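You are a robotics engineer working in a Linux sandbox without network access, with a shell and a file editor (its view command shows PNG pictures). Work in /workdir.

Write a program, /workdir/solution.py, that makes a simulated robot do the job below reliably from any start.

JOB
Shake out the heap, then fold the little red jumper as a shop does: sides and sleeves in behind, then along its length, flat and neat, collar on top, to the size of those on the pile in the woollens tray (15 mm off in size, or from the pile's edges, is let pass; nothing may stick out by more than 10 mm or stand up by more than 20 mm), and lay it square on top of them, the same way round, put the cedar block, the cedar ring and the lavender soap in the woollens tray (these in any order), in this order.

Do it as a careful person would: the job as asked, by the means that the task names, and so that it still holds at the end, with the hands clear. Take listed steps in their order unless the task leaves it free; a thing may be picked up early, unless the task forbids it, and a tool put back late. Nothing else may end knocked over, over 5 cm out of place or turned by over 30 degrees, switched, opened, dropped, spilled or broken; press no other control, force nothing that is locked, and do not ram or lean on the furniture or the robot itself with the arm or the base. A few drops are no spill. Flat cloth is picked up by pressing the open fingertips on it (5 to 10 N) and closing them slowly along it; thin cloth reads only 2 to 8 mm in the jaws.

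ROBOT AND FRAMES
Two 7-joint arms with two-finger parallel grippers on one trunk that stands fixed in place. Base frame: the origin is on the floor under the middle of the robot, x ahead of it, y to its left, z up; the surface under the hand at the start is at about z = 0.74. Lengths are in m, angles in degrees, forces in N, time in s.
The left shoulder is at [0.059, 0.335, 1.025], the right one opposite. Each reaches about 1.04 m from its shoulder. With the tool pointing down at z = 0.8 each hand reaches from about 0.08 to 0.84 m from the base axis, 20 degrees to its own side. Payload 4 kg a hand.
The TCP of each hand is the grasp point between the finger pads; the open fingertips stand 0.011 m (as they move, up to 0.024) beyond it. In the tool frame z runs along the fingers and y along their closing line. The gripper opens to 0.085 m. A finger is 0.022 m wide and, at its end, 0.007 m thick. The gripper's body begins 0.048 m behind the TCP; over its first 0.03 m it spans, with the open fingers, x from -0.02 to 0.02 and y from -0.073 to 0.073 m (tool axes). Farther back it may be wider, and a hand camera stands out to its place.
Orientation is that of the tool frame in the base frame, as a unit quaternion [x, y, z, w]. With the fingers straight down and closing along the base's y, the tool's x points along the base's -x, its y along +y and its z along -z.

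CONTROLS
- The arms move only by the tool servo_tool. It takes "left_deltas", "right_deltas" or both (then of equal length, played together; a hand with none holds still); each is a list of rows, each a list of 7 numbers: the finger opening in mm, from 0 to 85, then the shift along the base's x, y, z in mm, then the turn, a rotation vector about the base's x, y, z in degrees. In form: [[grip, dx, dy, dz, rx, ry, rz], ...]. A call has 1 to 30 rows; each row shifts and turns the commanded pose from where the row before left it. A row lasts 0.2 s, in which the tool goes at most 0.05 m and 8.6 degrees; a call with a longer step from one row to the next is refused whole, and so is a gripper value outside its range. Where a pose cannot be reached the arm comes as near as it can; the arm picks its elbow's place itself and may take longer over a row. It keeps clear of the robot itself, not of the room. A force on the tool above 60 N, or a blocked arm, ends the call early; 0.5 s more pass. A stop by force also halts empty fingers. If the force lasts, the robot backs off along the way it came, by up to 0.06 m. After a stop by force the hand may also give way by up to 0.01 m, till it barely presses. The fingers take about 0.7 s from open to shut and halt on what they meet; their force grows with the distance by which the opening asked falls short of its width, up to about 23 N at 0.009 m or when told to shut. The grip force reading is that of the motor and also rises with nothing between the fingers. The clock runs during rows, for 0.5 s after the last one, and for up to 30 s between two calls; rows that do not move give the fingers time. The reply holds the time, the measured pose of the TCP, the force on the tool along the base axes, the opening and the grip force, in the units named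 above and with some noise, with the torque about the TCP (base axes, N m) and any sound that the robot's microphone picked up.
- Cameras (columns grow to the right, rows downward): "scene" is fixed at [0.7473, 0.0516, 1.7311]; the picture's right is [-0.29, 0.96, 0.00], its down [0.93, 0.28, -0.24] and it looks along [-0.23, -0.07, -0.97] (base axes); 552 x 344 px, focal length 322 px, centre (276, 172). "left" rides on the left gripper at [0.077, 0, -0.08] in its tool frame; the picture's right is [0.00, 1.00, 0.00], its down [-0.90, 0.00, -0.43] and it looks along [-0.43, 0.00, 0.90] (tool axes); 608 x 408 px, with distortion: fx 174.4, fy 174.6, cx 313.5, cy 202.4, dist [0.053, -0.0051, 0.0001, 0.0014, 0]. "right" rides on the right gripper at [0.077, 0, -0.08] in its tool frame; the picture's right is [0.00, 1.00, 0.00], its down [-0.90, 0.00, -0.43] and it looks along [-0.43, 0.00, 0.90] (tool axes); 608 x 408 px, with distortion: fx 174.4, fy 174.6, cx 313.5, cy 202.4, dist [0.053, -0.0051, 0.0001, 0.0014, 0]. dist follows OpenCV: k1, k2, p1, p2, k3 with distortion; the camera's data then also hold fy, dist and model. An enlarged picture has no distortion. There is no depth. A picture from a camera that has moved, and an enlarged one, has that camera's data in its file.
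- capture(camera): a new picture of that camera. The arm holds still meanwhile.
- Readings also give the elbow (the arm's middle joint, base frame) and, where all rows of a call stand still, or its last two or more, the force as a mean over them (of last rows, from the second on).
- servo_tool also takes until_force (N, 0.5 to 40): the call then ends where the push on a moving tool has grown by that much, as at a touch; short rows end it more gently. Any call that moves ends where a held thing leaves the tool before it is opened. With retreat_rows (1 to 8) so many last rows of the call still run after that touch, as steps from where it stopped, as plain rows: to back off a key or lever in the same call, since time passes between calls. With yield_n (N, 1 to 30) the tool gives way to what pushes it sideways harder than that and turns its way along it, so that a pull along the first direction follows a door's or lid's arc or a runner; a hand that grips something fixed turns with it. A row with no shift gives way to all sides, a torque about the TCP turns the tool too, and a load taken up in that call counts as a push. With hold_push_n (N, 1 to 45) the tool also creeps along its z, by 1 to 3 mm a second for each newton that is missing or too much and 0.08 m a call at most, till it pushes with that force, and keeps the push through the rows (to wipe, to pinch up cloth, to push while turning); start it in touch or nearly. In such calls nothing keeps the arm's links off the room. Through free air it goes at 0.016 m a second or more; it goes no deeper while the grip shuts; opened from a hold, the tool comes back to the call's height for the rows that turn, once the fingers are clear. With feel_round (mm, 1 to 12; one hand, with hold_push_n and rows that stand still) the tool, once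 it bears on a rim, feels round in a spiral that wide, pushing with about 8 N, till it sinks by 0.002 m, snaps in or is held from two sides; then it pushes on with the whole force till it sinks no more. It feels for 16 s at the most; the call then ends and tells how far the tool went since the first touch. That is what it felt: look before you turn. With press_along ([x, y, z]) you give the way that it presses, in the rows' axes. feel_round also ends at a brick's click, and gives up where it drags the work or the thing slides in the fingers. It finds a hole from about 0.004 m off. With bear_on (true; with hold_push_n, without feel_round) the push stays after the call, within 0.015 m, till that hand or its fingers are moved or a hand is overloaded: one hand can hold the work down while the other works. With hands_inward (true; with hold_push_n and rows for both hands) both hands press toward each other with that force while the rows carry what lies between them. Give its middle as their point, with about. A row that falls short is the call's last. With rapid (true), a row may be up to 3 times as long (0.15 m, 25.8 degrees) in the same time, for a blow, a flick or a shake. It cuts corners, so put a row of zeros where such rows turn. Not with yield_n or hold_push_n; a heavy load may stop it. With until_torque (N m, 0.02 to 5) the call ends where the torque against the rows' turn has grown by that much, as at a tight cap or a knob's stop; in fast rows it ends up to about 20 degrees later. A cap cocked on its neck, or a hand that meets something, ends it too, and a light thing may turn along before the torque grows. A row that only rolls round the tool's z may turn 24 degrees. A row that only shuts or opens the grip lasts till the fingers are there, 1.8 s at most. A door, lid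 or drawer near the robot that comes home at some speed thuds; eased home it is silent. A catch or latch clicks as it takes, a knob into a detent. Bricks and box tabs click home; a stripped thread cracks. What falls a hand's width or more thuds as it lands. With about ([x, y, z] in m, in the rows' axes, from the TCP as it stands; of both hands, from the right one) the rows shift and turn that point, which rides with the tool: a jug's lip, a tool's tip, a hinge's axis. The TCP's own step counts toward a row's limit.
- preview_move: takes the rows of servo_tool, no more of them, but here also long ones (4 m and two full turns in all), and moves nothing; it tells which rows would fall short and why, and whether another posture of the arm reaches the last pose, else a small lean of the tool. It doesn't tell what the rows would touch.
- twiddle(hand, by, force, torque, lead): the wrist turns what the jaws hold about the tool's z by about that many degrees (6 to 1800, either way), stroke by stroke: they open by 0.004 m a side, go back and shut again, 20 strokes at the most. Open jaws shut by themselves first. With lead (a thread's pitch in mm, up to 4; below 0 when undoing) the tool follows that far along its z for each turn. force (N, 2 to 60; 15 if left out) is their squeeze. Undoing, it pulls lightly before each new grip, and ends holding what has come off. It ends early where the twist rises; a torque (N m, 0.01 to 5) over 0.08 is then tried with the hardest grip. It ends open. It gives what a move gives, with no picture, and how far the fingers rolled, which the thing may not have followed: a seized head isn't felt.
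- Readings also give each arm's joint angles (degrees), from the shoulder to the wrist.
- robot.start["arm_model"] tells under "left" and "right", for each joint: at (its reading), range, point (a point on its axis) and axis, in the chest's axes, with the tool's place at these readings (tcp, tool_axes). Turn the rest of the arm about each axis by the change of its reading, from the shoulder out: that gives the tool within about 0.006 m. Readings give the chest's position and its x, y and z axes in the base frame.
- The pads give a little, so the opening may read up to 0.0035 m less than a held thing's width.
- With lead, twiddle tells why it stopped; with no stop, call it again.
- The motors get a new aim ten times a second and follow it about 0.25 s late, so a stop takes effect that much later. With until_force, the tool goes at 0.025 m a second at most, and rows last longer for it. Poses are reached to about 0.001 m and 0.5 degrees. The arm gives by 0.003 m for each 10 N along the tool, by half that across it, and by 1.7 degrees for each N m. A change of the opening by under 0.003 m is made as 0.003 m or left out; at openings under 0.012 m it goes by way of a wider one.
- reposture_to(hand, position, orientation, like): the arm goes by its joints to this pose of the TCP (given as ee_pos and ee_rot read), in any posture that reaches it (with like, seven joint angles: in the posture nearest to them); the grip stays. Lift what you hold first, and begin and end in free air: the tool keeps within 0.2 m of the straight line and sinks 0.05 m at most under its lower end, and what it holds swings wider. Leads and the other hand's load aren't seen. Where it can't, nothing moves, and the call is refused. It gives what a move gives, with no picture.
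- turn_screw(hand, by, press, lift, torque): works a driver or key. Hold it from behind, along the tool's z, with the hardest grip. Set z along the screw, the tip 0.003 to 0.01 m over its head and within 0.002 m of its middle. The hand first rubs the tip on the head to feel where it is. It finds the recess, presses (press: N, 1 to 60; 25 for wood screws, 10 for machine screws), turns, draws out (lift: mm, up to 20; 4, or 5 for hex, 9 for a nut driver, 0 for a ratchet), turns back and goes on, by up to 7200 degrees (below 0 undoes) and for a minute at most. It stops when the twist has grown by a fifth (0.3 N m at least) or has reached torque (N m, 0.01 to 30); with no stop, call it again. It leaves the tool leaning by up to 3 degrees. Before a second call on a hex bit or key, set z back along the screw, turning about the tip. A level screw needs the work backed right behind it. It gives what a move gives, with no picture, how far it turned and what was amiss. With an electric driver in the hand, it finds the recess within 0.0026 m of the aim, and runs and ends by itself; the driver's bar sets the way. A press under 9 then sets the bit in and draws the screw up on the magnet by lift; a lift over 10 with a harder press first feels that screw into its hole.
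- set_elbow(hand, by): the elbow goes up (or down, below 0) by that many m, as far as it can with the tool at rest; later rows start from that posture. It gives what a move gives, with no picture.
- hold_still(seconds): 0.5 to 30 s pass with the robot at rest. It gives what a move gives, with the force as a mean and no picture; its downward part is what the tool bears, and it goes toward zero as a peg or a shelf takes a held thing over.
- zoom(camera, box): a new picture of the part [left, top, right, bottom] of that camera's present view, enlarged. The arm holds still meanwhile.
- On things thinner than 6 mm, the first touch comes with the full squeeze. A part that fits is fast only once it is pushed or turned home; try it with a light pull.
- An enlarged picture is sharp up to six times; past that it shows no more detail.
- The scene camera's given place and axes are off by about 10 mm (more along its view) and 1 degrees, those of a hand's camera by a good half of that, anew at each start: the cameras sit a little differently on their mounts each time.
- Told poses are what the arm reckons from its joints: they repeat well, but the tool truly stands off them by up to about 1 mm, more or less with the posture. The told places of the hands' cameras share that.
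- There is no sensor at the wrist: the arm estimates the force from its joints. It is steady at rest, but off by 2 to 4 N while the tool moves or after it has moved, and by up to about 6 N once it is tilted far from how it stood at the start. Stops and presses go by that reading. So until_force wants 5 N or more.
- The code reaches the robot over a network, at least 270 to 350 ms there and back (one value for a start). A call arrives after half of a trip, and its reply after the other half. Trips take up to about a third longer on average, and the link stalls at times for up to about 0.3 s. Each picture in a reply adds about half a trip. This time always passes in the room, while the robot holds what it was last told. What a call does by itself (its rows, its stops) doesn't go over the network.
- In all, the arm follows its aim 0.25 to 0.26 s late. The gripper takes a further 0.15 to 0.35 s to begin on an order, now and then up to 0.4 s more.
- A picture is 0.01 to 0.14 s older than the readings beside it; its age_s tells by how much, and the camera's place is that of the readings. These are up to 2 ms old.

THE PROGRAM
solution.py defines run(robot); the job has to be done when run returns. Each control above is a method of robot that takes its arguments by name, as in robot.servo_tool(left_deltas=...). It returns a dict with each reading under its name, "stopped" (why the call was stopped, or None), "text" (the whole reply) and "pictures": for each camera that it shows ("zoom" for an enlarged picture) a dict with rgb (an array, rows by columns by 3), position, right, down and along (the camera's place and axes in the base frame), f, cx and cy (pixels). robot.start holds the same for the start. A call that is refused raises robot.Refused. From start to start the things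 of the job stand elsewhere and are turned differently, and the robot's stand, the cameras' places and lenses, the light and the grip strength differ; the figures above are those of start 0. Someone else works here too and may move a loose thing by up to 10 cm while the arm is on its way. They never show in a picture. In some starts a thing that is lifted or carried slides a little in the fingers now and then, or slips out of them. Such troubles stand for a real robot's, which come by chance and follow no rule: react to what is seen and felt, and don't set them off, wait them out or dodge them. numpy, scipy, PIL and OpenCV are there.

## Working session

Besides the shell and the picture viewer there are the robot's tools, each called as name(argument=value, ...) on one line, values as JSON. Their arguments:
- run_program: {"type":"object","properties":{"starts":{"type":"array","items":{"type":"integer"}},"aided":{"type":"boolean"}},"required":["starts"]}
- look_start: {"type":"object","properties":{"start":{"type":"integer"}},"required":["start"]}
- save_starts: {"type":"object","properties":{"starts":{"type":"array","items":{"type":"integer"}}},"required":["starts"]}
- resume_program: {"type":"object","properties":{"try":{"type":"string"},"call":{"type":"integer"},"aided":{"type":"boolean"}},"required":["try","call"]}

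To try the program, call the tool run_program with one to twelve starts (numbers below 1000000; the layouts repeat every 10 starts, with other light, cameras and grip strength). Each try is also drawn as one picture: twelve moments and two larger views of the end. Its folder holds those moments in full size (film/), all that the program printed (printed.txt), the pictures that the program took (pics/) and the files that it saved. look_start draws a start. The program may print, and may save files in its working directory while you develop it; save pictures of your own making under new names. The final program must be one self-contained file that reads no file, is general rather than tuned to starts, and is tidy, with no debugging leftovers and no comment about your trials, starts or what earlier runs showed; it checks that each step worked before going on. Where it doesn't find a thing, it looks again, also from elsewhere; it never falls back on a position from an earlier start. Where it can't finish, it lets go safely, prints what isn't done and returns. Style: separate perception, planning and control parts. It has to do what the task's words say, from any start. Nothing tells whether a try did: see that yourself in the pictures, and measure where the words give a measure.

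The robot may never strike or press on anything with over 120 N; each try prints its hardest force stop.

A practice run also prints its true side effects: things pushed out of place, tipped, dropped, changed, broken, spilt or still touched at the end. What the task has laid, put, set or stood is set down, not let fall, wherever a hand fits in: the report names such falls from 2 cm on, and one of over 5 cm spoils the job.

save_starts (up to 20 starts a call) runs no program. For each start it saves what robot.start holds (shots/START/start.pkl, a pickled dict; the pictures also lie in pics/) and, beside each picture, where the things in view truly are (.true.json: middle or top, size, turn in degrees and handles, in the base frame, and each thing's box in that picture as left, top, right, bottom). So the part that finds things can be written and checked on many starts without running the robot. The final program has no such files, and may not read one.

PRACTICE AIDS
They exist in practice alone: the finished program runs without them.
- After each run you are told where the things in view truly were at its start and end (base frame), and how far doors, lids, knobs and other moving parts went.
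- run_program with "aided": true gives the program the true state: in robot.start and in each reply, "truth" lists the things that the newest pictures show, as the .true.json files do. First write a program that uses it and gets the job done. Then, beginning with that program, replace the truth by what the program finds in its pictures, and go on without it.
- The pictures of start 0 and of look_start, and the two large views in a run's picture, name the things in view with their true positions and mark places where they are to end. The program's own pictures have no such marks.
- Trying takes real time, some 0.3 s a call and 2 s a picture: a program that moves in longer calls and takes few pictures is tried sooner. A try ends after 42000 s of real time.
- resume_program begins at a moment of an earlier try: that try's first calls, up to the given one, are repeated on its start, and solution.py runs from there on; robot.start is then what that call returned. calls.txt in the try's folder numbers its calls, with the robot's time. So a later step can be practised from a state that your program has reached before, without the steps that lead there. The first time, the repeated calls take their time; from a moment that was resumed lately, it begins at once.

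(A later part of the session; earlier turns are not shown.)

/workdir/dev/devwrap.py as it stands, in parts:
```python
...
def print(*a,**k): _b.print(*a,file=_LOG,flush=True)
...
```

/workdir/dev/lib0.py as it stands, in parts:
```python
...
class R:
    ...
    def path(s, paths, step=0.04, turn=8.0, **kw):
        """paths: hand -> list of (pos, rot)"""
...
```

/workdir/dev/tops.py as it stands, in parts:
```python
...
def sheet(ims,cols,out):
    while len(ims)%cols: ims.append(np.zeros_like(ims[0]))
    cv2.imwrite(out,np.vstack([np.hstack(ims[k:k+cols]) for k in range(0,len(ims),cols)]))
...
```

run_program(starts=[0,1,2,3,4,5,6,7,8,9,10,11], aided=true)

```text
start 0: the program ran to its end; ended at 276 s after 101 calls; force stops 0; side effects: none; picture: runs/011_start0/film.png
truly, at the start (base frame, m): little red jumper middle [0.471, -0.312, 0.764], its own corners (two of the hem, then the upper outer ends) [[0.484, -0.216, 0.745], [0.559, -0.398, 0.743], [0.496, -0.355, 0.748], [0.416, -0.318, 0.743]], the middle of its top edge [0.537, -0.288, 0.741], 20% lying open; cedar block middle [0.666, 0.179, 0.75], turned -82.0 degrees; woollens tray top [0.415, 0.075, 0.745], turned -88.0 degrees; cedar ring middle [0.631, -0.098, 0.748], turned 74.0 degrees; lavender soap middle [0.717, -0.227, 0.75], turned -65.0 degrees; folded jumper middle [0.435, 0.045, 0.783], turned -87.0 degrees; folded jumper middle [0.439, 0.053, 0.758], turned -90.0 degrees; woollens tray middle [0.415, 0.075, 0.751], turned -88.0 degrees
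truly, at the end (base frame, m): little red jumper middle [0.511, -0.557, 0.748], its own corners (two of the hem, then the upper outer ends) [[0.356, -0.455, 0.75], [0.417, -0.373, 0.746], [0.577, -0.428, 0.743], [0.419, -0.576, 0.741]], the middle of its top edge [0.478, -0.463, 0.742], 60% lying open; cedar block middle [0.666, 0.179, 0.75], turned -82.0 degrees; woollens tray top [0.415, 0.075, 0.745], turned -88.0 degrees; cedar ring middle [0.631, -0.098, 0.748], turned 74.0 degrees; lavender soap middle [0.624, 0.001, 0.75], turned -114.0 degrees; folded jumper middle [0.435, 0.045, 0.783], turned -87.0 degrees; woollens tray middle [0.415, 0.075, 0.751], turned -88.0 degrees; folded jumper middle [0.439, 0.053, 0.758], turned -90.0 degrees
EXC AttributeError: 'NoneType' object has no attribute 'xy'

start 1: the program ran to its end; ended at 405 s after 147 calls; force stops 0; side effects: none; picture: runs/011_start1/film.png
truly, at the start (base frame, m): little red jumper middle [0.471, -0.312, 0.764], its own corners (two of the hem, then the upper outer ends) [[0.484, -0.216, 0.745], [0.559, -0.398, 0.743], [0.496, -0.355, 0.748], [0.416, -0.318, 0.743]], the middle of its top edge [0.537, -0.288, 0.741], 20% lying open; cedar block middle [0.66, 0.085, 0.75], turned -47.0 degrees; woollens tray top [0.418, 0.028, 0.745], turned -93.0 degrees; cedar ring middle [0.698, -0.065, 0.748], turned 66.0 degrees; lavender soap middle [0.693, 0.004, 0.75], turned -81.0 degrees; folded jumper middle [0.435, -0.004, 0.783], turned -92.0 degrees; folded jumper middle [0.444, 0.004, 0.758], turned -95.0 degrees; woollens tray middle [0.418, 0.028, 0.751], turned -93.0 degrees
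truly, at the end (base frame, m): little red jumper middle [0.436, -0.38, 0.752], its own corners (two of the hem, then the upper outer ends) [[0.325, -0.395, 0.741], [0.574, -0.483, 0.757], [0.537, -0.443, 0.743], [0.329, -0.412, 0.749]], the middle of its top edge [0.463, -0.453, 0.741], 47% lying open; cedar block middle [0.364, 0.125, 0.755], turned 177.0 degrees; woollens tray top [0.418, 0.028, 0.745], turned -93.0 degrees; cedar ring middle [0.437, 0.122, 0.753], turned 4.0 degrees; lavender soap middle [0.509, 0.117, 0.755], turned -93.0 degrees; folded jumper middle [0.435, -0.004, 0.783], turned -92.0 degrees; woollens tray middle [0.418, 0.028, 0.751], turned -93.0 degrees; folded jumper middle [0.444, 0.004, 0.758], turned -95.0 degrees
truly, parts that move: light switch rocker turns from -7 (shut) to 7 (open) degrees: 7 at the start, 7 to 7 on the way, 7 at the end

start 2: the program ran to its end; ended at 520 s after 206 calls; force stops 0; side effects: none; picture: runs/011_start2/film.png
truly, at the start (base frame, m): little red jumper middle [0.464, -0.33, 0.763], its own corners (two of the hem, then the upper outer ends) [[0.377, -0.369, 0.742], [0.375, -0.301, 0.743], [0.463, -0.256, 0.753], [0.527, -0.364, 0.745]], the middle of its top edge [0.486, -0.276, 0.742], 20% lying open; cedar block middle [0.716, 0.087, 0.75], turned -68.0 degrees; woollens tray top [0.417, 0.051, 0.745], turned -93.0 degrees; cedar ring middle [0.626, -0.067, 0.748], turned 59.0 degrees; lavender soap middle [0.699, -0.081, 0.75], turned -91.0 degrees; folded jumper middle [0.434, 0.019, 0.783], turned -92.0 degrees; folded jumper middle [0.443, 0.027, 0.758], turned -95.0 degrees; woollens tray middle [0.417, 0.051, 0.751], turned -93.0 degrees
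truly, at the end (base frame, m): little red jumper middle [0.418, -0.017, 0.805], its own corners (two of the hem, then the upper outer ends) [[0.394, -0.098, 0.744], [0.406, -0.089, 0.765], [0.513, 0.027, 0.815], [0.502, -0.001, 0.803]], the middle of its top edge [0.443, 0.031, 0.823], 22% lying open; cedar block middle [0.364, 0.152, 0.755], turned 177.0 degrees; cedar ring middle [0.435, 0.145, 0.753], turned 2.0 degrees; lavender soap middle [0.509, 0.14, 0.755], turned 176.0 degrees; folded jumper middle [0.434, 0.019, 0.783], turned -92.0 degrees; woollens tray middle [0.417, 0.051, 0.751], turned -93.0 degrees; folded jumper middle [0.443, 0.027, 0.758], turned -95.0 degrees

start 3: the program ran to its end; ended at 514 s after 201 calls; force stops 0; side effects: none; picture: runs/011_start3/film.png
truly, at the start (base frame, m): little red jumper middle [0.464, -0.33, 0.763], its own corners (two of the hem, then the upper outer ends) [[0.377, -0.369, 0.742], [0.375, -0.301, 0.743], [0.463, -0.256, 0.753], [0.527, -0.364, 0.745]], the middle of its top edge [0.486, -0.276, 0.742], 20% lying open; cedar block middle [0.713, 0.145, 0.75], turned -75.0 degrees; woollens tray top [0.429, 0.034, 0.745], turned -88.0 degrees; cedar ring middle [0.747, -0.148, 0.748], turned 127.0 degrees; lavender soap middle [0.632, -0.105, 0.75], turned -85.0 degrees; folded jumper middle [0.449, 0.005, 0.783], turned -87.0 degrees; folded jumper middle [0.453, 0.013, 0.758], turned -90.0 degrees; woollens tray middle [0.429, 0.034, 0.751], turned -88.0 degrees
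truly, at the end (base frame, m): little red jumper middle [0.635, -0.423, 0.768], its own corners (two of the hem, then the upper outer ends) [[0.621, -0.425, 0.752], [0.615, -0.473, 0.756], [0.608, -0.382, 0.806], [0.607, -0.455, 0.791]], the middle of its top edge [0.571, -0.342, 0.742], 16% lying open; cedar block middle [0.368, 0.129, 0.755], turned -178.0 degrees; woollens tray top [0.429, 0.034, 0.745], turned -88.0 degrees; cedar ring middle [0.441, 0.131, 0.753], turned 74.0 degrees; lavender soap middle [0.511, 0.132, 0.755], turned -179.0 degrees; folded jumper middle [0.449, 0.005, 0.783], turned -87.0 degrees; woollens tray middle [0.429, 0.034, 0.751], turned -88.0 degrees; folded jumper middle [0.453, 0.013, 0.758], turned -90.0 degrees

start 4: the program ran to its end; ended at 365 s after 140 calls; force stops 0; side effects: none; picture: runs/011_start4/film.png
truly, at the start (base frame, m): little red jumper middle [0.464, -0.33, 0.763], its own corners (two of the hem, then the upper outer ends) [[0.377, -0.369, 0.742], [0.375, -0.301, 0.743], [0.463, -0.256, 0.753], [0.527, -0.364, 0.745]], the middle of its top edge [0.486, -0.276, 0.742], 20% lying open; cedar block middle [0.733, 0.167, 0.75], turned -85.0 degrees; woollens tray top [0.412, 0.092, 0.745], turned -91.0 degrees; cedar ring middle [0.624, 0.024, 0.748], turned 102.0 degrees; lavender soap middle [0.7, -0.191, 0.75], turned -79.0 degrees; folded jumper middle [0.43, 0.061, 0.783], turned -89.0 degrees; folded jumper middle [0.437, 0.069, 0.758], turned -92.0 degrees; woollens tray middle [0.412, 0.092, 0.751], turned -91.0 degrees
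truly, at the end (base frame, m): little red jumper middle [0.427, -0.376, 0.752], its own corners (two of the hem, then the upper outer ends) [[0.531, -0.44, 0.743], [0.329, -0.354, 0.747], [0.308, -0.462, 0.748], [0.571, -0.462, 0.76]], the middle of its top edge [0.42, -0.444, 0.742], 48% lying open; cedar block middle [0.353, 0.186, 0.755], turned 179.0 degrees; cedar ring middle [0.427, 0.185, 0.753], turned 40.0 degrees; lavender soap middle [0.499, 0.184, 0.755], turned -180.0 degrees; folded jumper middle [0.43, 0.061, 0.783], turned -89.0 degrees; woollens tray middle [0.412, 0.092, 0.751], turned -91.0 degrees; folded jumper middle [0.437, 0.069, 0.758], turned -92.0 degrees

start 5: the program ran to its end; ended at 514 s after 179 calls; force stops 0; side effects: none; picture: runs/011_start5/film.png
truly, at the start (base frame, m): little red jumper middle [0.459, -0.318, 0.764], its own corners (two of the hem, then the upper outer ends) [[0.446, -0.414, 0.745], [0.371, -0.232, 0.743], [0.435, -0.275, 0.748], [0.514, -0.312, 0.743]], the middle of its top edge [0.393, -0.342, 0.741], 20% lying open; cedar block middle [0.636, 0.142, 0.75], turned -99.0 degrees; woollens tray top [0.413, 0.005, 0.745], turned -93.0 degrees; cedar ring middle [0.697, 0.074, 0.748], turned 53.0 degrees; lavender soap middle [0.679, -0.115, 0.75], turned -91.0 degrees; folded jumper middle [0.431, -0.026, 0.783], turned -91.0 degrees; folded jumper middle [0.438, -0.018, 0.758], turned -94.0 degrees; woollens tray middle [0.413, 0.005, 0.751], turned -93.0 degrees
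truly, at the end (base frame, m): little red jumper middle [0.487, -0.465, 0.745], its own corners (two of the hem, then the upper outer ends) [[0.243, -0.231, 0.742], [0.608, -0.816, 0.744], [0.415, -0.628, 0.744], [0.364, -0.338, 0.762]], the middle of its top edge [0.34, -0.479, 0.742], 88% lying open; cedar block middle [0.359, 0.105, 0.755], turned 177.0 degrees; woollens tray top [0.413, 0.008, 0.745], turned -92.0 degrees; cedar ring middle [0.432, 0.102, 0.753], turned -20.0 degrees; lavender soap middle [0.503, 0.098, 0.755], turned 177.0 degrees; folded jumper middle [0.431, -0.023, 0.783], turned -91.0 degrees; woollens tray middle [0.413, 0.008, 0.751], turned -92.0 degrees; folded jumper middle [0.439, -0.015, 0.758], turned -94.0 degrees

start 6: the program ran to its end; ended at 693 s after 268 calls; force stops 0; side effects: none; picture: runs/011_start6/film.png
truly, at the start (base frame, m): little red jumper middle [0.459, -0.318, 0.764], its own corners (two of the hem, then the upper outer ends) [[0.446, -0.414, 0.745], [0.371, -0.232, 0.743], [0.435, -0.275, 0.748], [0.514, -0.312, 0.743]], the middle of its top edge [0.393, -0.342, 0.741], 20% lying open; cedar block middle [0.639, 0.173, 0.75], turned -99.0 degrees; woollens tray top [0.429, 0.065, 0.745], turned -85.0 degrees; cedar ring middle [0.694, 0.071, 0.748], turned 86.0 degrees; lavender soap middle [0.692, -0.176, 0.75], turned -76.0 degrees; folded jumper middle [0.451, 0.037, 0.783], turned -84.0 degrees; folded jumper middle [0.453, 0.049, 0.758], turned -86.0 degrees; woollens tray middle [0.429, 0.065, 0.751], turned -85.0 degrees
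truly, at the end (base frame, m): little red jumper middle [0.429, 0.032, 0.815], its own corners (two of the hem, then the upper outer ends) [[0.4, 0.049, 0.842], [0.432, 0.038, 0.811], [0.483, 0.025, 0.831], [0.443, -0.035, 0.844]], the middle of its top edge [0.466, -0.065, 0.771], 22% lying open; cedar block middle [0.364, 0.156, 0.755], turned -175.0 degrees; cedar ring middle [0.434, 0.159, 0.753], turned 22.0 degrees; lavender soap middle [0.507, 0.166, 0.755], turned -175.0 degrees; folded jumper middle [0.451, 0.037, 0.783], turned -84.0 degrees; woollens tray middle [0.429, 0.065, 0.751], turned -85.0 degrees; folded jumper middle [0.453, 0.049, 0.758], turned -86.0 degrees

start 7: the program ran to its end; ended at 461 s after 172 calls; force stops 0; side effects: none; picture: runs/011_start7/film.png
truly, at the start (base frame, m): little red jumper middle [0.464, -0.33, 0.763], its own corners (two of the hem, then the upper outer ends) [[0.377, -0.369, 0.742], [0.375, -0.301, 0.743], [0.463, -0.256, 0.753], [0.527, -0.364, 0.745]], the middle of its top edge [0.486, -0.276, 0.742], 20% lying open; cedar block middle [0.706, -0.055, 0.75], turned -114.0 degrees; woollens tray top [0.442, 0.087, 0.745], turned -93.0 degrees; cedar ring middle [0.68, 0.065, 0.748], turned 74.0 degrees; lavender soap middle [0.741, -0.14, 0.75], turned -107.0 degrees; folded jumper middle [0.459, 0.056, 0.783], turned -92.0 degrees; folded jumper middle [0.468, 0.063, 0.758], turned -95.0 degrees; woollens tray middle [0.442, 0.087, 0.751], turned -93.0 degrees
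truly, at the end (base frame, m): little red jumper middle [0.657, -0.397, 0.763], its own corners (two of the hem, then the upper outer ends) [[0.65, -0.442, 0.751], [0.699, -0.443, 0.758], [0.628, -0.332, 0.784], [0.61, -0.39, 0.773]], the middle of its top edge [0.55, -0.364, 0.742], 18% lying open; cedar block middle [0.387, 0.185, 0.755], turned 177.0 degrees; woollens tray top [0.442, 0.087, 0.745], turned -93.0 degrees; cedar ring middle [0.461, 0.182, 0.753], turned 5.0 degrees; lavender soap middle [0.532, 0.177, 0.755], turned 177.0 degrees; folded jumper middle [0.459, 0.056, 0.783], turned -92.0 degrees; woollens tray middle [0.442, 0.087, 0.751], turned -93.0 degrees; folded jumper middle [0.468, 0.063, 0.758], turned -95.0 degrees

start 8: the program ran to its end; ended at 373 s after 147 calls; force stops 0; side effects: none; picture: runs/011_start8/film.png
truly, at the start (base frame, m): little red jumper middle [0.459, -0.317, 0.764], its own corners (two of the hem, then the upper outer ends) [[0.446, -0.414, 0.745], [0.371, -0.232, 0.743], [0.435, -0.275, 0.748], [0.514, -0.312, 0.743]], the middle of its top edge [0.393, -0.341, 0.741], 20% lying open; cedar block middle [0.69, 0.035, 0.75], turned -121.0 degrees; woollens tray top [0.418, 0.036, 0.745], turned -89.0 degrees; cedar ring middle [0.648, -0.092, 0.748], turned 117.0 degrees; lavender soap middle [0.737, -0.231, 0.75], turned -110.0 degrees; folded jumper middle [0.438, 0.006, 0.783], turned -87.0 degrees; folded jumper middle [0.443, 0.015, 0.758], turned -90.0 degrees; woollens tray middle [0.418, 0.036, 0.751], turned -89.0 degrees
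truly, at the end (base frame, m): little red jumper middle [0.42, -0.373, 0.751], its own corners (two of the hem, then the upper outer ends) [[0.55, -0.413, 0.748], [0.319, -0.413, 0.743], [0.286, -0.424, 0.741], [0.545, -0.461, 0.765]], the middle of its top edge [0.419, -0.472, 0.742], 50% lying open; cedar block middle [0.356, 0.129, 0.755], turned -179.0 degrees; woollens tray top [0.418, 0.036, 0.745], turned -89.0 degrees; cedar ring middle [0.429, 0.131, 0.753], turned 64.0 degrees; lavender soap middle [0.5, 0.133, 0.755], turned -178.0 degrees; folded jumper middle [0.438, 0.006, 0.783], turned -87.0 degrees; woollens tray middle [0.418, 0.036, 0.751], turned -89.0 degrees; folded jumper middle [0.443, 0.015, 0.758], turned -90.0 degrees

start 9: the program ran to its end; ended at 433 s after 157 calls; force stops 0; side effects: none; picture: runs/011_start9/film.png
truly, at the start (base frame, m): little red jumper middle [0.471, -0.312, 0.764], its own corners (two of the hem, then the upper outer ends) [[0.484, -0.216, 0.745], [0.559, -0.398, 0.743], [0.496, -0.355, 0.748], [0.416, -0.318, 0.743]], the middle of its top edge [0.537, -0.288, 0.741], 20% lying open; cedar block middle [0.661, 0.156, 0.75], turned -52.0 degrees; woollens tray top [0.422, 0.082, 0.745], turned -83.0 degrees; cedar ring middle [0.654, -0.016, 0.748], turned 75.0 degrees; lavender soap middle [0.697, -0.087, 0.75], turned -78.0 degrees; folded jumper middle [0.445, 0.054, 0.783], turned -82.0 degrees; folded jumper middle [0.447, 0.069, 0.758], turned -85.0 degrees; woollens tray middle [0.422, 0.082, 0.751], turned -83.0 degrees
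truly, at the end (base frame, m): little red jumper middle [0.437, -0.399, 0.752], its own corners (two of the hem, then the upper outer ends) [[0.308, -0.38, 0.748], [0.571, -0.496, 0.751], [0.568, -0.411, 0.741], [0.309, -0.416, 0.748]], the middle of its top edge [0.459, -0.431, 0.742], 46% lying open; cedar block middle [0.354, 0.172, 0.755], turned -174.0 degrees; woollens tray top [0.422, 0.082, 0.745], turned -83.0 degrees; cedar ring middle [0.425, 0.177, 0.753], turned 24.0 degrees; lavender soap middle [0.497, 0.187, 0.755], turned -173.0 degrees; folded jumper middle [0.445, 0.054, 0.783], turned -82.0 degrees; woollens tray middle [0.422, 0.082, 0.751], turned -83.0 degrees; folded jumper middle [0.447, 0.069, 0.758], turned -85.0 degrees

start 10: the program ran to its end; ended at 547 s after 215 calls; force stops 0; side effects: none; picture: runs/011_start10/film.png
truly, at the start (base frame, m): little red jumper middle [0.471, -0.312, 0.764], its own corners (two of the hem, then the upper outer ends) [[0.484, -0.216, 0.745], [0.559, -0.398, 0.743], [0.496, -0.355, 0.748], [0.416, -0.318, 0.743]], the middle of its top edge [0.537, -0.288, 0.741], 20% lying open; cedar block middle [0.666, 0.179, 0.75], turned -82.0 degrees; woollens tray top [0.415, 0.075, 0.745], turned -88.0 degrees; cedar ring middle [0.631, -0.098, 0.748], turned 74.0 degrees; lavender soap middle [0.717, -0.227, 0.75], turned -65.0 degrees; folded jumper middle [0.435, 0.045, 0.783], turned -87.0 degrees; folded jumper middle [0.439, 0.053, 0.758], turned -90.0 degrees; woollens tray middle [0.415, 0.075, 0.751], turned -88.0 degrees
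truly, at the end (base frame, m): little red jumper middle [0.385, -0.021, 0.794], its own corners (two of the hem, then the upper outer ends) [[0.312, -0.037, 0.75], [0.4, -0.073, 0.78], [0.367, -0.065, 0.771], [0.429, -0.047, 0.799]], the middle of its top edge [0.371, -0.105, 0.742], 28% lying open; cedar block middle [0.355, 0.168, 0.755], turned -179.0 degrees; cedar ring middle [0.427, 0.168, 0.753], turned 18.0 degrees; lavender soap middle [0.499, 0.171, 0.755], turned -177.0 degrees; folded jumper middle [0.435, 0.045, 0.783], turned -87.0 degrees; woollens tray middle [0.415, 0.075, 0.751], turned -88.0 degrees; folded jumper middle [0.439, 0.053, 0.758], turned -90.0 degrees

start 11: the program ran to its end; ended at 294 s after 114 calls; force stops 0; side effects: none; picture: runs/011_start11/film.png
truly, at the start (base frame, m): little red jumper middle [0.471, -0.312, 0.764], its own corners (two of the hem, then the upper outer ends) [[0.484, -0.216, 0.745], [0.559, -0.398, 0.743], [0.496, -0.355, 0.748], [0.416, -0.318, 0.743]], the middle of its top edge [0.537, -0.288, 0.741], 20% lying open; cedar block middle [0.66, 0.085, 0.75], turned -47.0 degrees; woollens tray top [0.418, 0.028, 0.745], turned -93.0 degrees; cedar ring middle [0.698, -0.065, 0.748], turned 66.0 degrees; lavender soap middle [0.693, 0.004, 0.75], turned -81.0 degrees; folded jumper middle [0.435, -0.004, 0.783], turned -92.0 degrees; folded jumper middle [0.444, 0.004, 0.758], turned -95.0 degrees; woollens tray middle [0.418, 0.028, 0.751], turned -93.0 degrees
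truly, at the end (base frame, m): little red jumper middle [0.438, -0.382, 0.751], its own corners (two of the hem, then the upper outer ends) [[0.277, -0.386, 0.742], [0.523, -0.443, 0.748], [0.588, -0.483, 0.745], [0.32, -0.442, 0.743]], the middle of its top edge [0.477, -0.432, 0.742], 48% lying open; cedar block middle [0.365, 0.126, 0.755], turned 177.0 degrees; cedar ring middle [0.436, 0.122, 0.753], turned 4.0 degrees; lavender soap middle [0.509, 0.117, 0.755], turned -94.0 degrees; folded jumper middle [0.435, -0.004, 0.783], turned -92.0 degrees; woollens tray middle [0.418, 0.028, 0.751], turned -93.0 degrees; folded jumper middle [0.444, 0.004, 0.758], turned -95.0 degrees
```

```bash
cd /workdir/runs; for k in 0 1 2 3 4 5 6 7 8 9 10 11; do echo "== $k $(grep real 011_start$k/log.txt)"; grep -E "^(variant|low|hem|body|strand|Setback|<run|.*Setback:|     SHORT|     text)" 011_start$k/log.txt | sed -E 's/Frame\(origin=array//; s/np.float64//g; s/End\(xy=array//g; s/([0-9]\.[0-9]{3})[0-9]+/\1/g' | grep -v "raise" | cut -c1-150; done
```

```text
== 0 real 4399
variant 0
low 0.4 lift 0
     text: stopped in row 5 (right hand): the force on the tool changed by as much as was asked; the commanded pose now lies on the row's line, as far
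strand ([ 0.456, -0.132]), angle=84.480, width=(0.072)) ([ 0.489, -0.399]), angle=-74.733, width=(0.055)) 0.268
strand ([ 0.468, -0.172]), angle=56.758, width=(0.041)) ([ 0.474, -0.848]), angle=-104.521, width=(0.049)) 0.675
hem (([ 0.297, -0.506]), angle=-8.310), 0.269)
hem (([ 0.686, -0.398]), angle=-179.681), 0.270)
body ([ 0.697, -0.399]), angle=(-184.305)) 0.043 [np.float32(0.000), np.float32(-0.001)] [0.191, 0.170]
hem (([ 0.684, -0.401]), angle=-179.363), 0.270)
body ([ 0.689, -0.398]), angle=(-182.309)) 0.051 [np.float32(0.002), np.float32(-0.000)] [0.190, 0.161]
== 1 real 6443
variant 1
low 0.4 lift 0.012
strand ([ 0.453, -0.146]), angle=98.611, width=(0.080)) ([ 0.407, -0.438]), angle=-121.252, width=(0.089)) 0.294
strand ([ 0.448, -0.167]), angle=88.907, width=(0.049)) ([ 0.504, -0.851]), angle=-71.123, width=(0.053)) 0.685
hem None
     text: stopped in row 5 (right hand): the held thing left the tool; the commanded pose is now the measured one
strand ([ 0.461, -0.157]), angle=68.018, width=(0.036)) ([ 0.492, -0.879]), angle=-112.939, width=(0.049)) 0.722
hem (([ 0.304, -0.537]), angle=5.194), 0.248)
hem (([ 0.682, -0.398]), angle=-178.390), 0.267)
body ([ 0.689, -0.395]), angle=(-178.298)) 0.047 [np.float32(0.003), np.float32(-0.000)] [0.168, 0.192]
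hem (([ 0.692, -0.4  ]), angle=-178.667), 0.258)
body ([ 0.695, -0.397]), angle=(-179.661)) 0.050 [np.float32(0.018), np.float32(-0.000)] [0.158, 0.173]
     text: right hand out of reach, approached as far as the arm can: row 1 (row 1: joint 4 at its end (1 is at the shoulder); short by 0.032 m and 0.
     SHORT {'left': (array([ 0.531, -0.235,  0.907]), 10.2), 'right': (array([ 0.304, -0.2  ,  0.907]), 0.4)}
<run_path>.Setback: a move ended early: fell short
     text: stopped in row 5 (left hand): the force on the tool changed by as much as was asked; the commanded pose now lies on the row's line, as far 
== 2 real 7365
variant 2
low 0.4 lift 0
strand ([ 0.458, -0.153]), angle=94.777, width=(0.094)) ([ 0.445, -0.481]), angle=-90.268, width=(0.048)) 0.327
strand ([ 0.468, -0.168]), angle=62.811, width=(0.058)) ([ 0.374, -0.849]), angle=-101.583, width=(0.054)) 0.687
hem (([ 0.317, -0.499]), angle=0.658), 0.261)
hem (([ 0.695, -0.398]), angle=-180.976), 0.264)
body ([ 0.706, -0.399]), angle=(-180.096)) 0.030 [np.float32(0.010), np.float32(0.084)] [0.188, 0.176]
hem (([ 0.692, -0.397]), angle=-177.039), 0.261)
body ([ 0.698, -0.398]), angle=(-178.121)) 0.046 [np.float32(0.012), np.float32(0.001)] [0.173, 0.173]
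     text: stopped in row 5 (left hand): the force on the tool changed by as much as was asked; the commanded pose now lies on the row's line, as far 
     text: stopped in row 5 (left hand): the force on the tool changed by as much as was asked; the commanded pose now lies on the row's line, as far 
     text: stopped in row 5 (left hand): the force on the tool changed by as much as was asked; the commanded pose now lies on the row's line, as far 
== 3 real 7626
variant 3
low 0.4 lift 0
strand ([ 0.466, -0.16 ]), angle=90.566, width=(0.088)) ([ 0.456, -0.483]), angle=-106.824, width=(0.053)) 0.323
strand ([ 0.457, -0.195]), angle=71.542, width=(0.055)) ([ 0.416, -0.83 ]), angle=-95.454, width=(0.057)) 0.636
hem (([ 0.308, -0.5  ]), angle=1.060), 0.243)
hem (([ 0.685, -0.393]), angle=-178.644), 0.253)
body ([ 0.69 , -0.399]), angle=(-180.712)) 0.024 [np.float32(-0.000), np.float32(0.040)] [0.136, 0.146]
hem (([ 0.686, -0.401]), angle=-177.642), 0.255)
body ([ 0.691, -0.404]), angle=(-179.663)) 0.027 [np.float32(0.001), np.float32(0.081)] [0.205, 0.166]
     text: stopped in row 10 (right hand): the held thing left the tool; the commanded pose is now the measured one
     text: stopped in row 10 (right hand): the held thing left the tool; the commanded pose is now the measured one
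<run_path>.Setback: the fingers don't get hold of the cloth
     text: stopped in row 5 (left hand): the force on the tool changed by as much as was asked; the commanded pose now lies on the row's line, as far 
     text: stopped in row 5 (left hand): the force on the tool changed by as much as was asked; the commanded pose now lies on the row's line, as far 
     text: stopped in row 5 (left hand): the force on the tool changed by as much as was asked; the commanded pose now lies on the row's line, as far 
== 4 real 5267
variant 4
low 0.36 lift 0.012
strand ([ 0.464, -0.155]), angle=89.967, width=(0.086)) ([ 0.447, -0.481]), angle=-109.242, width=(0.055)) 0.325
strand ([ 0.455, -0.18 ]), angle=66.056, width=(0.048)) ([ 0.381, -0.895]), angle=-102.263, width=(0.051)) 0.718
     text: stopped in row 5 (left hand): the held thing left the tool; the commanded pose is now the measured one
hem (([ 0.305, -0.524]), angle=1.655), 0.259)
hem (([ 0.692, -0.391]), angle=-179.012), 0.261)
body ([ 0.7  , -0.397]), angle=(-178.708)) 0.029 [np.float32(0.002), np.float32(0.072)] [0.184, 0.186]
hem (([ 0.689, -0.401]), angle=-179.337), 0.259)
body ([ 0.699, -0.405]), angle=(-179.480)) 0.033 [np.float32(0.016), np.float32(0.084)] [0.183, 0.184]
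     text: right hand out of reach, approached as far as the arm can: row 2 (row 2: joint 4 at its end (1 is at the shoulder); short by 0.047 m and 0.
     SHORT {'left': (array([ 0.531, -0.235,  0.907]), 3.8), 'right': (array([ 0.304, -0.2  ,  0.907]), 0.6)}
<run_path>.Setback: a move ended early: fell short
     text: stopped in row 5 (left hand): the force on the tool changed by as much as was asked; the commanded pose now lies on the row's line, as far 
== 5 real 6730
variant 5
low 0.36 lift 0
strand ([ 0.439, -0.138]), angle=105.636, width=(0.086)) ([ 0.52 , -0.507]), angle=-76.937, width=(0.053)) 0.376
strand ([ 0.463, -0.144]), angle=85.087, width=(0.041)) ([ 0.471, -0.861]), angle=-80.322, width=(0.043)) 0.716
hem None
strand ([ 0.455, -0.166]), angle=66.700, width=(0.045)) ([ 0.446, -0.87 ]), angle=-65.448, width=(0.033)) 0.704
hem None
strand ([ 0.464, -0.192]), angle=65.543, width=(0.059)) ([ 0.388, -0.886]), angle=-86.884, width=(0.039)) 0.698
hem (([ 0.303, -0.498]), angle=-1.421e-14), 0.247)
hem (([ 0.709, -0.403]), angle=-182.414), 0.249)
body ([ 0.714, -0.404]), angle=(-180.965)) 0.027 [np.float32(-0.001), np.float32(0.011)] [0.224, 0.221]
hem (([ 0.689, -0.401]), angle=-175.914), 0.252)
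body ([ 0.692, -0.403]), angle=(-176.777)) 0.023 [np.float32(-0.000), np.float32(0.021)] [0.217, 0.229]
     text: right hand out of reach, approached as far as the arm can: row 6 (row 6: joint 4 at its end (1 is at the shoulder); short by 0.026 m and 0.
     SHORT {'right': (array([ 0.251, -0.247,  0.792]), 0.3)}
<run_path>.Setback: a move ended early: fell short
     text: stopped in row 5 (left hand): the force on the tool changed by as much as was asked; the commanded pose now lies on the row's line, as far 
== 6 real 9006
variant 6
low 0.36 lift 0
     text: stopped in row 5 (right hand): the force on the tool changed by as much as was asked; the commanded pose now lies on the row's line, as far
strand ([ 0.436, -0.14 ]), angle=106.370, width=(0.086)) ([ 0.507, -0.503]), angle=-80.836, width=(0.054)) 0.369
strand ([ 0.463, -0.193]), angle=64.602, width=(0.064)) ([ 0.474, -0.878]), angle=-72.811, width=(0.054)) 0.685
hem None
     text: stopped in row 5 (right hand): the held thing left the tool; the commanded pose is now the measured one
strand ([ 0.453, -0.165]), angle=81.107, width=(0.026)) ([ 0.409, -0.897]), angle=-106.937, width=(0.045)) 0.733
     text: stopped in row 5 (left hand): the held thing left the tool; the commanded pose is now the measured one
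hem None
strand ([ 0.457, -0.188]), angle=71.892, width=(0.048)) ([ 0.428, -0.831]), angle=-90.602, width=(0.059)) 0.643
hem (([ 0.307, -0.511]), angle=2.792), 0.246)
hem (([ 0.678, -0.408]), angle=-181.309), 0.262)
body ([ 0.687, -0.408]), angle=(-182.265)) 0.025 [np.float32(0.000), np.float32(0.093)] [0.198, 0.201]
     text: stopped in row 5 (left hand): the force on the tool changed by as much as was asked; the commanded pose now lies on the row's line, as far 
== 7 real 7249
variant 7
low 0.36 lift 0.012
strand ([ 0.461, -0.157]), angle=91.138, width=(0.085)) ([ 0.451, -0.49 ]), angle=-112.147, width=(0.055)) 0.333
strand ([ 0.448, -0.187]), angle=85.141, width=(0.047)) ([ 0.43 , -0.871]), angle=-73.919, width=(0.059)) 0.683
hem (([ 0.314, -0.488]), angle=-3.122), 0.247)
hem (([ 0.689, -0.395]), angle=-179.325), 0.255)
body ([ 0.692, -0.401]), angle=(-181.225)) 0.028 [np.float32(0.000), np.float32(0.051)] [0.202, 0.200]
hem (([ 0.71 , -0.407]), angle=-184.559), 0.245)
body ([ 0.712, -0.404]), angle=(-183.452)) 0.018 [np.float32(0.000), np.float32(0.018)] [0.215, 0.216]
<run_path>.Setback: the fingers don't get hold of the cloth
     text: stopped in row 5 (left hand): the force on the tool changed by as much as was asked; the commanded pose now lies on the row's line, as far 
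     text: stopped in row 5 (left hand): the force on the tool changed by as much as was asked; the commanded pose now lies on the row's line, as far 
     text: stopped in row 5 (left hand): the force on the tool changed by as much as was asked; the commanded pose now lies on the row's line, as far 
== 8 real 4931
variant 8
low 0.44 lift 0
strand ([ 0.438, -0.137]), angle=106.803, width=(0.090)) ([ 0.524, -0.501]), angle=-76.659, width=(0.050)) 0.374
strand ([ 0.466, -0.164]), angle=68.274, width=(0.036)) ([ 0.4  , -0.865]), angle=-59.571, width=(0.059)) 0.704
     text: stopped in row 5 (left hand): the held thing left the tool; the commanded pose is now the measured one
hem (([ 0.314, -0.515]), angle=-2.894), 0.267)
hem (([ 0.705, -0.398]), angle=-180.651), 0.264)
body ([ 0.715, -0.4  ]), angle=(-182.464)) 0.051 [np.float32(0.010), np.float32(-4.108e-05)] [0.168, 0.159]
hem (([ 0.69 , -0.399]), angle=-178.705), 0.265)
body ([ 0.7  , -0.398]), angle=(-178.730)) 0.049 [np.float32(0.022), np.float32(0.000)] [0.177, 0.154]
     text: right hand out of reach, approached as far as the arm can: row 2 (row 2: joint 4 at its end (1 is at the shoulder); short by 0.047 m and 0.
     SHORT {'left': (array([ 0.531, -0.235,  0.907]), 4.1), 'right': (array([ 0.304, -0.2  ,  0.907]), 0.7)}
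<run_path>.Setback: a move ended early: fell short
     text: stopped in row 5 (left hand): the force on the tool changed by as much as was asked; the commanded pose now lies on the row's line, as far 
     text: stopped in row 5 (left hand): the force on the tool changed by as much as was asked; the commanded pose now lies on the row's line, as far 
== 9 real 6329
variant 9
low 0.44 lift 0
strand ([ 0.46 , -0.137]), angle=79.720, width=(0.086)) ([ 0.485, -0.414]), angle=-74.574, width=(0.041)) 0.279
strand ([ 0.465, -0.171]), angle=64.639, width=(0.047)) ([ 0.527, -0.874]), angle=-88.809, width=(0.048)) 0.705
hem None
strand ([ 0.475, -0.177]), angle=53.864, width=(0.043)) ([ 0.493, -0.871]), angle=-93.433, width=(0.047)) 0.693
hem None
strand ([ 0.476, -0.17 ]), angle=49.706, width=(0.034)) ([ 0.447, -0.819]), angle=-98.484, width=(0.072)) 0.650
     text: stopped in row 5 (left hand): the held thing left the tool; the commanded pose is now the measured one
hem (([ 0.298, -0.537]), angle=2.400), 0.250)
hem (([ 0.678, -0.396]), angle=-178.705), 0.265)
body ([ 0.688, -0.398]), angle=(-181.940)) 0.020 [np.float32(0.025), np.float32(0.074)] [0.172, 0.161]
     text: right hand out of reach, approached as far as the arm can: row 1 (row 1: joint 4 at its end (1 is at the shoulder); short by 0.012 m and 0.
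     SHORT {'left': (array([ 0.531, -0.235,  0.907]), 10.8), 'right': (array([ 0.304, -0.2  ,  0.907]), 0.4)}
<run_path>.Setback: a move ended early: fell short
     text: stopped in row 5 (left hand): the force on the tool changed by as much as was asked; the commanded pose now lies on the row's line, as far 
     text: stopped in row 5 (left hand): the force on the tool changed by as much as was asked; the commanded pose now lies on the row's line, as far 
== 10 real 7989
variant 10
low 0.44 lift 0.012
strand ([ 0.47 , -0.158]), angle=80.587, width=(0.106)) ([ 0.437, -0.466]), angle=-100.044, width=(0.051)) 0.310
strand ([ 0.456, -0.169]), angle=67.313, width=(0.046)) ([ 0.37 , -0.894]), angle=-96.598, width=(0.054)) 0.729
     text: stopped in row 5 (left hand): the held thing left the tool; the commanded pose is now the measured one
hem (([ 0.275, -0.518]), angle=3.179), 0.243)
hem (([ 0.69 , -0.395]), angle=-181.340), 0.256)
body ([ 0.695, -0.399]), angle=(-174.217)) 0.018 [np.float32(-2.925e-05), np.float32(0.075)] [0.192, 0.176]
     text: stopped in row 10 (left hand): the held thing left the tool; the commanded pose is now the measured one
     text: stopped in row 5 (left hand): the force on the tool changed by as much as was asked; the commanded pose now lies on the row's line, as far 
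     text: stopped in row 5 (left hand): the force on the tool changed by as much as was asked; the commanded pose now lies on the row's line, as far 
== 11 real 4322
variant 11
low 0.44 lift 0
strand ([ 0.449, -0.143]), angle=87.763, width=(0.087)) ([ 0.483, -0.404]), angle=-72.695, width=(0.055)) 0.263
strand ([ 0.456, -0.196]), angle=80.649, width=(0.065)) ([ 0.464, -0.859]), angle=-125.427, width=(0.047)) 0.663
hem (([ 0.304, -0.461]), angle=-3.638), 0.260)
hem (([ 0.693, -0.399]), angle=-180.0), 0.268)
body ([ 0.701, -0.397]), angle=(-180.341)) 0.047 [np.float32(0.029), np.float32(0.000)] [0.186, 0.180]
     text: right hand out of reach, approached as far as the arm can: row 2 (row 2: joint 4 at its end (1 is at the shoulder); short by 0.047 m and 0.
     SHORT {'left': (array([ 0.531, -0.235,  0.907]), 4.3), 'right': (array([ 0.304, -0.2  ,  0.907]), 0.6)}
<run_path>.Setback: a move ended early: fell short
     text: stopped in row 5 (left hand): the force on the tool changed by as much as was asked; the commanded pose now lies on the row's line, as far 
     text: stopped in row 5 (left hand): the force on the tool changed by as much as was asked; the commanded pose now lies on the row's line, as far 
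     text: stopped in row 5 (left hand): the force on the tool changed by as much as was asked; the commanded pose now lies on the row's line, as far 
```

```bash
cd /workdir/dev; cat > lst.py <<'E'
import sys,re,glob
def pics(run):
    """list of (file, call no, following log lines) for the pictures of a run, in order"""
    fs=sorted(f for f in glob.glob(f'/workdir/runs/{run}/pics/*.png') if not f.split('/')[-1].startswith('000'))
    L=open(f'/workdir/runs/{run}/log.txt').read().split('\n'); out=[]
    idx=[i for i,l in enumerate(L) if re.match(r'\[\d+\] (capture|zoom)',l)]
    return fs,[(L[i],L[i+1]) for i in idx]
if __name__=='__main__':
    fs,ls=pics(sys.argv[1]); print(len(fs),len(ls))
    for f in fs: print(f.split('/')[-1],end=' ')
    print()
    for l in ls: print(l[0][:24],'|',l[1][:40])
E
python3 lst.py 011_start3 | head -70
```

```text
50 50
006_left.png 009_left.png 011_left.png 014_left.png 018_right.png 020_right.png 023_right.png 025_right.png 029_left.png 033_right.png 036_right.png 049_right.png 050_zoom.png 063_right.png 064_zoom.png 077_right.png 078_zoom.png 091_right.png 092_zoom.png 105_right.png 106_zoom.png 113_right.png 114_zoom.png 119_zoom.png 122_zoom.png 127_right.png 128_zoom.png 134_right.png 135_zoom.png 140_zoom.png 145_right.png 146_zoom.png 147_right.png 148_zoom.png 154_right.png 155_zoom.png 160_right.png 161_zoom.png 167_right.png 168_zoom.png 177_right.png 178_zoom.png 192_left.png 194_left.png 200_left.png 202_left.png 214_left.png 217_left.png 228_left.png 230_left.png 
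[4] capture left T [[0.3 | [5] servo n5r 9s t=24.2 L[0.62,0.1,1.0] 
[6] capture left T [[0.3 | [7] servo n5r 7s t=27.1 L[0.62,0.05,0.93
[8] capture left T [[0.3 | [9] servo n5r 8s t=30.4 L[0.6,0.0,0.98] 
[10] capture left T [[0. | [11] servo n6r 9s t=34.5 L[0.42,0.38,1.1
[13] capture right T [[0 | [14] servo n5r 7s t=40.1 R[0.62,-0.102,1
[15] capture right T [[0 | [16] servo n5r 7s t=43.0 R[0.621,-0.052,
[17] capture right T [[0 | [18] servo n5r 7s t=46.3 R[0.6,-0.001,0.
[19] capture right T [[0 | [20] servo n6r 9s t=50.4 R[0.421,-0.379,
[22] capture left T [[0. | Box(frame=Frame(origin=array([0.448, 0.0
[25] capture right T [[0 | [26] repos n0 13s t=68.5 R[0.43,-0.4,1.1
[27] capture right T [[0 | [28] servo n5r 7s t=71.6 R[0.477,-0.323,
[36] capture right T [[0 | [37] zoom right
[37] zoom right | strand End(xy=array([ 0.466, -0.16 ]), a
[46] capture right T [[0 | [47] zoom right
[47] zoom right | strand End(xy=array([ 0.457, -0.195]), a
[57] capture right T [[0 | [58] zoom right
[58] zoom right | hem (Frame(origin=array([ 0.308, -0.5  ]
[68] capture right T [[0 | [69] zoom right
[69] zoom right | hem (Frame(origin=array([ 0.685, -0.393]
[79] capture right T [[0 | [80] zoom right
[80] zoom right | hem (Frame(origin=array([ 0.686, -0.401]
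[86] capture right T [[0 | [87] zoom right
[87] zoom right | cuff -1 End(xy=array([ 0.319, -0.281]), 
[91] zoom scene |    spread truth 0.8
[94] zoom scene | [95] servo n8 137s t=274.6 R[0.607,-0.40
[98] capture right T [[0 | [99] zoom right
[99] zoom right | flip -1 0.035 0.14 0.088
[104] capture right T [[ | [105] zoom right
[105] zoom right | cuff End(xy=array([ 0.5  , -0.646]), ang
[110] zoom scene | [111] servo n8 112s t=313.4 R[0.606,-0.4
[114] capture right T [[ | [115] zoom right
[115] zoom right | [116] capture right T [[0.595,-0.38,0.75
[116] capture right T [[ | [117] zoom right
[117] zoom right | strip Frame(origin=array([ 0.673, -0.387
[122] capture right T [[ | [123] zoom right
[123] zoom right | strip Frame(origin=array([ 0.67, -0.38])
[128] capture right T [[ | [129] zoom right
[129] zoom right | strip Frame(origin=array([ 0.676, -0.404
[134] capture right T [[ | [135] zoom right
[135] zoom right | strip Frame(origin=array([ 0.675, -0.437
[143] capture right T [[ | [144] zoom right
[144] zoom right | [[95 96 80 45 36 28 22  0]
[156] capture left T [[0 | things [('lavender soap', array([ 0.632,
[158] capture left T [[0 | [159] servo n4r 6s t=432.1 L[0.627,-0.10
[164] capture left T [[0 | things [('lavender soap', array([ 0.595,
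[166] capture left T [[0 | [167] servo n4r 5s t=446.6 L[0.708,0.143
[177] capture left T [[0 | things [('lavender soap', array([ 0.595,
[179] capture left T [[0 | [180] servo n5r 5s t=475.4 L[0.589,-0.17
[190] capture left T [[0 | things [('cedar ring', array([ 0.748, -0
[192] capture left T [[0 | [193] servo n4r 3s t=498.7 L[0.742,-0.14
```

```bash
cd /workdir/dev; cat >> lst.py <<'E'
def tagged(run,tag):
    fs,ls=pics(run); return [f for f,l in zip(fs,ls) if re.match(tag,l[1])]
E
python3 - <<'E'
import sys; sys.path.insert(0,'/workdir/dev')
from lst import *; from tops import *
ims=[]
for k in range(12):
    for f in tagged(f'011_start{k}',r'hem \(Frame\(origin=array\(\[ 0\.[67]'): ims.append(top(f,0.0018,(0.2,0.76,-0.68,-0.12)))
sheet(ims,6,'/tmp/a.png')
ims=[]
for k in range(12):
    for f in tagged(f'011_start{k}',r'hem (None|\(Frame\(origin=array\(\[ 0\.[23])'): ims.append(top(f,0.0022,(0.2,0.66,-0.95,-0.1)))
sheet(ims,4,'/tmp/b.png')
E
```

```text
(no output)
```

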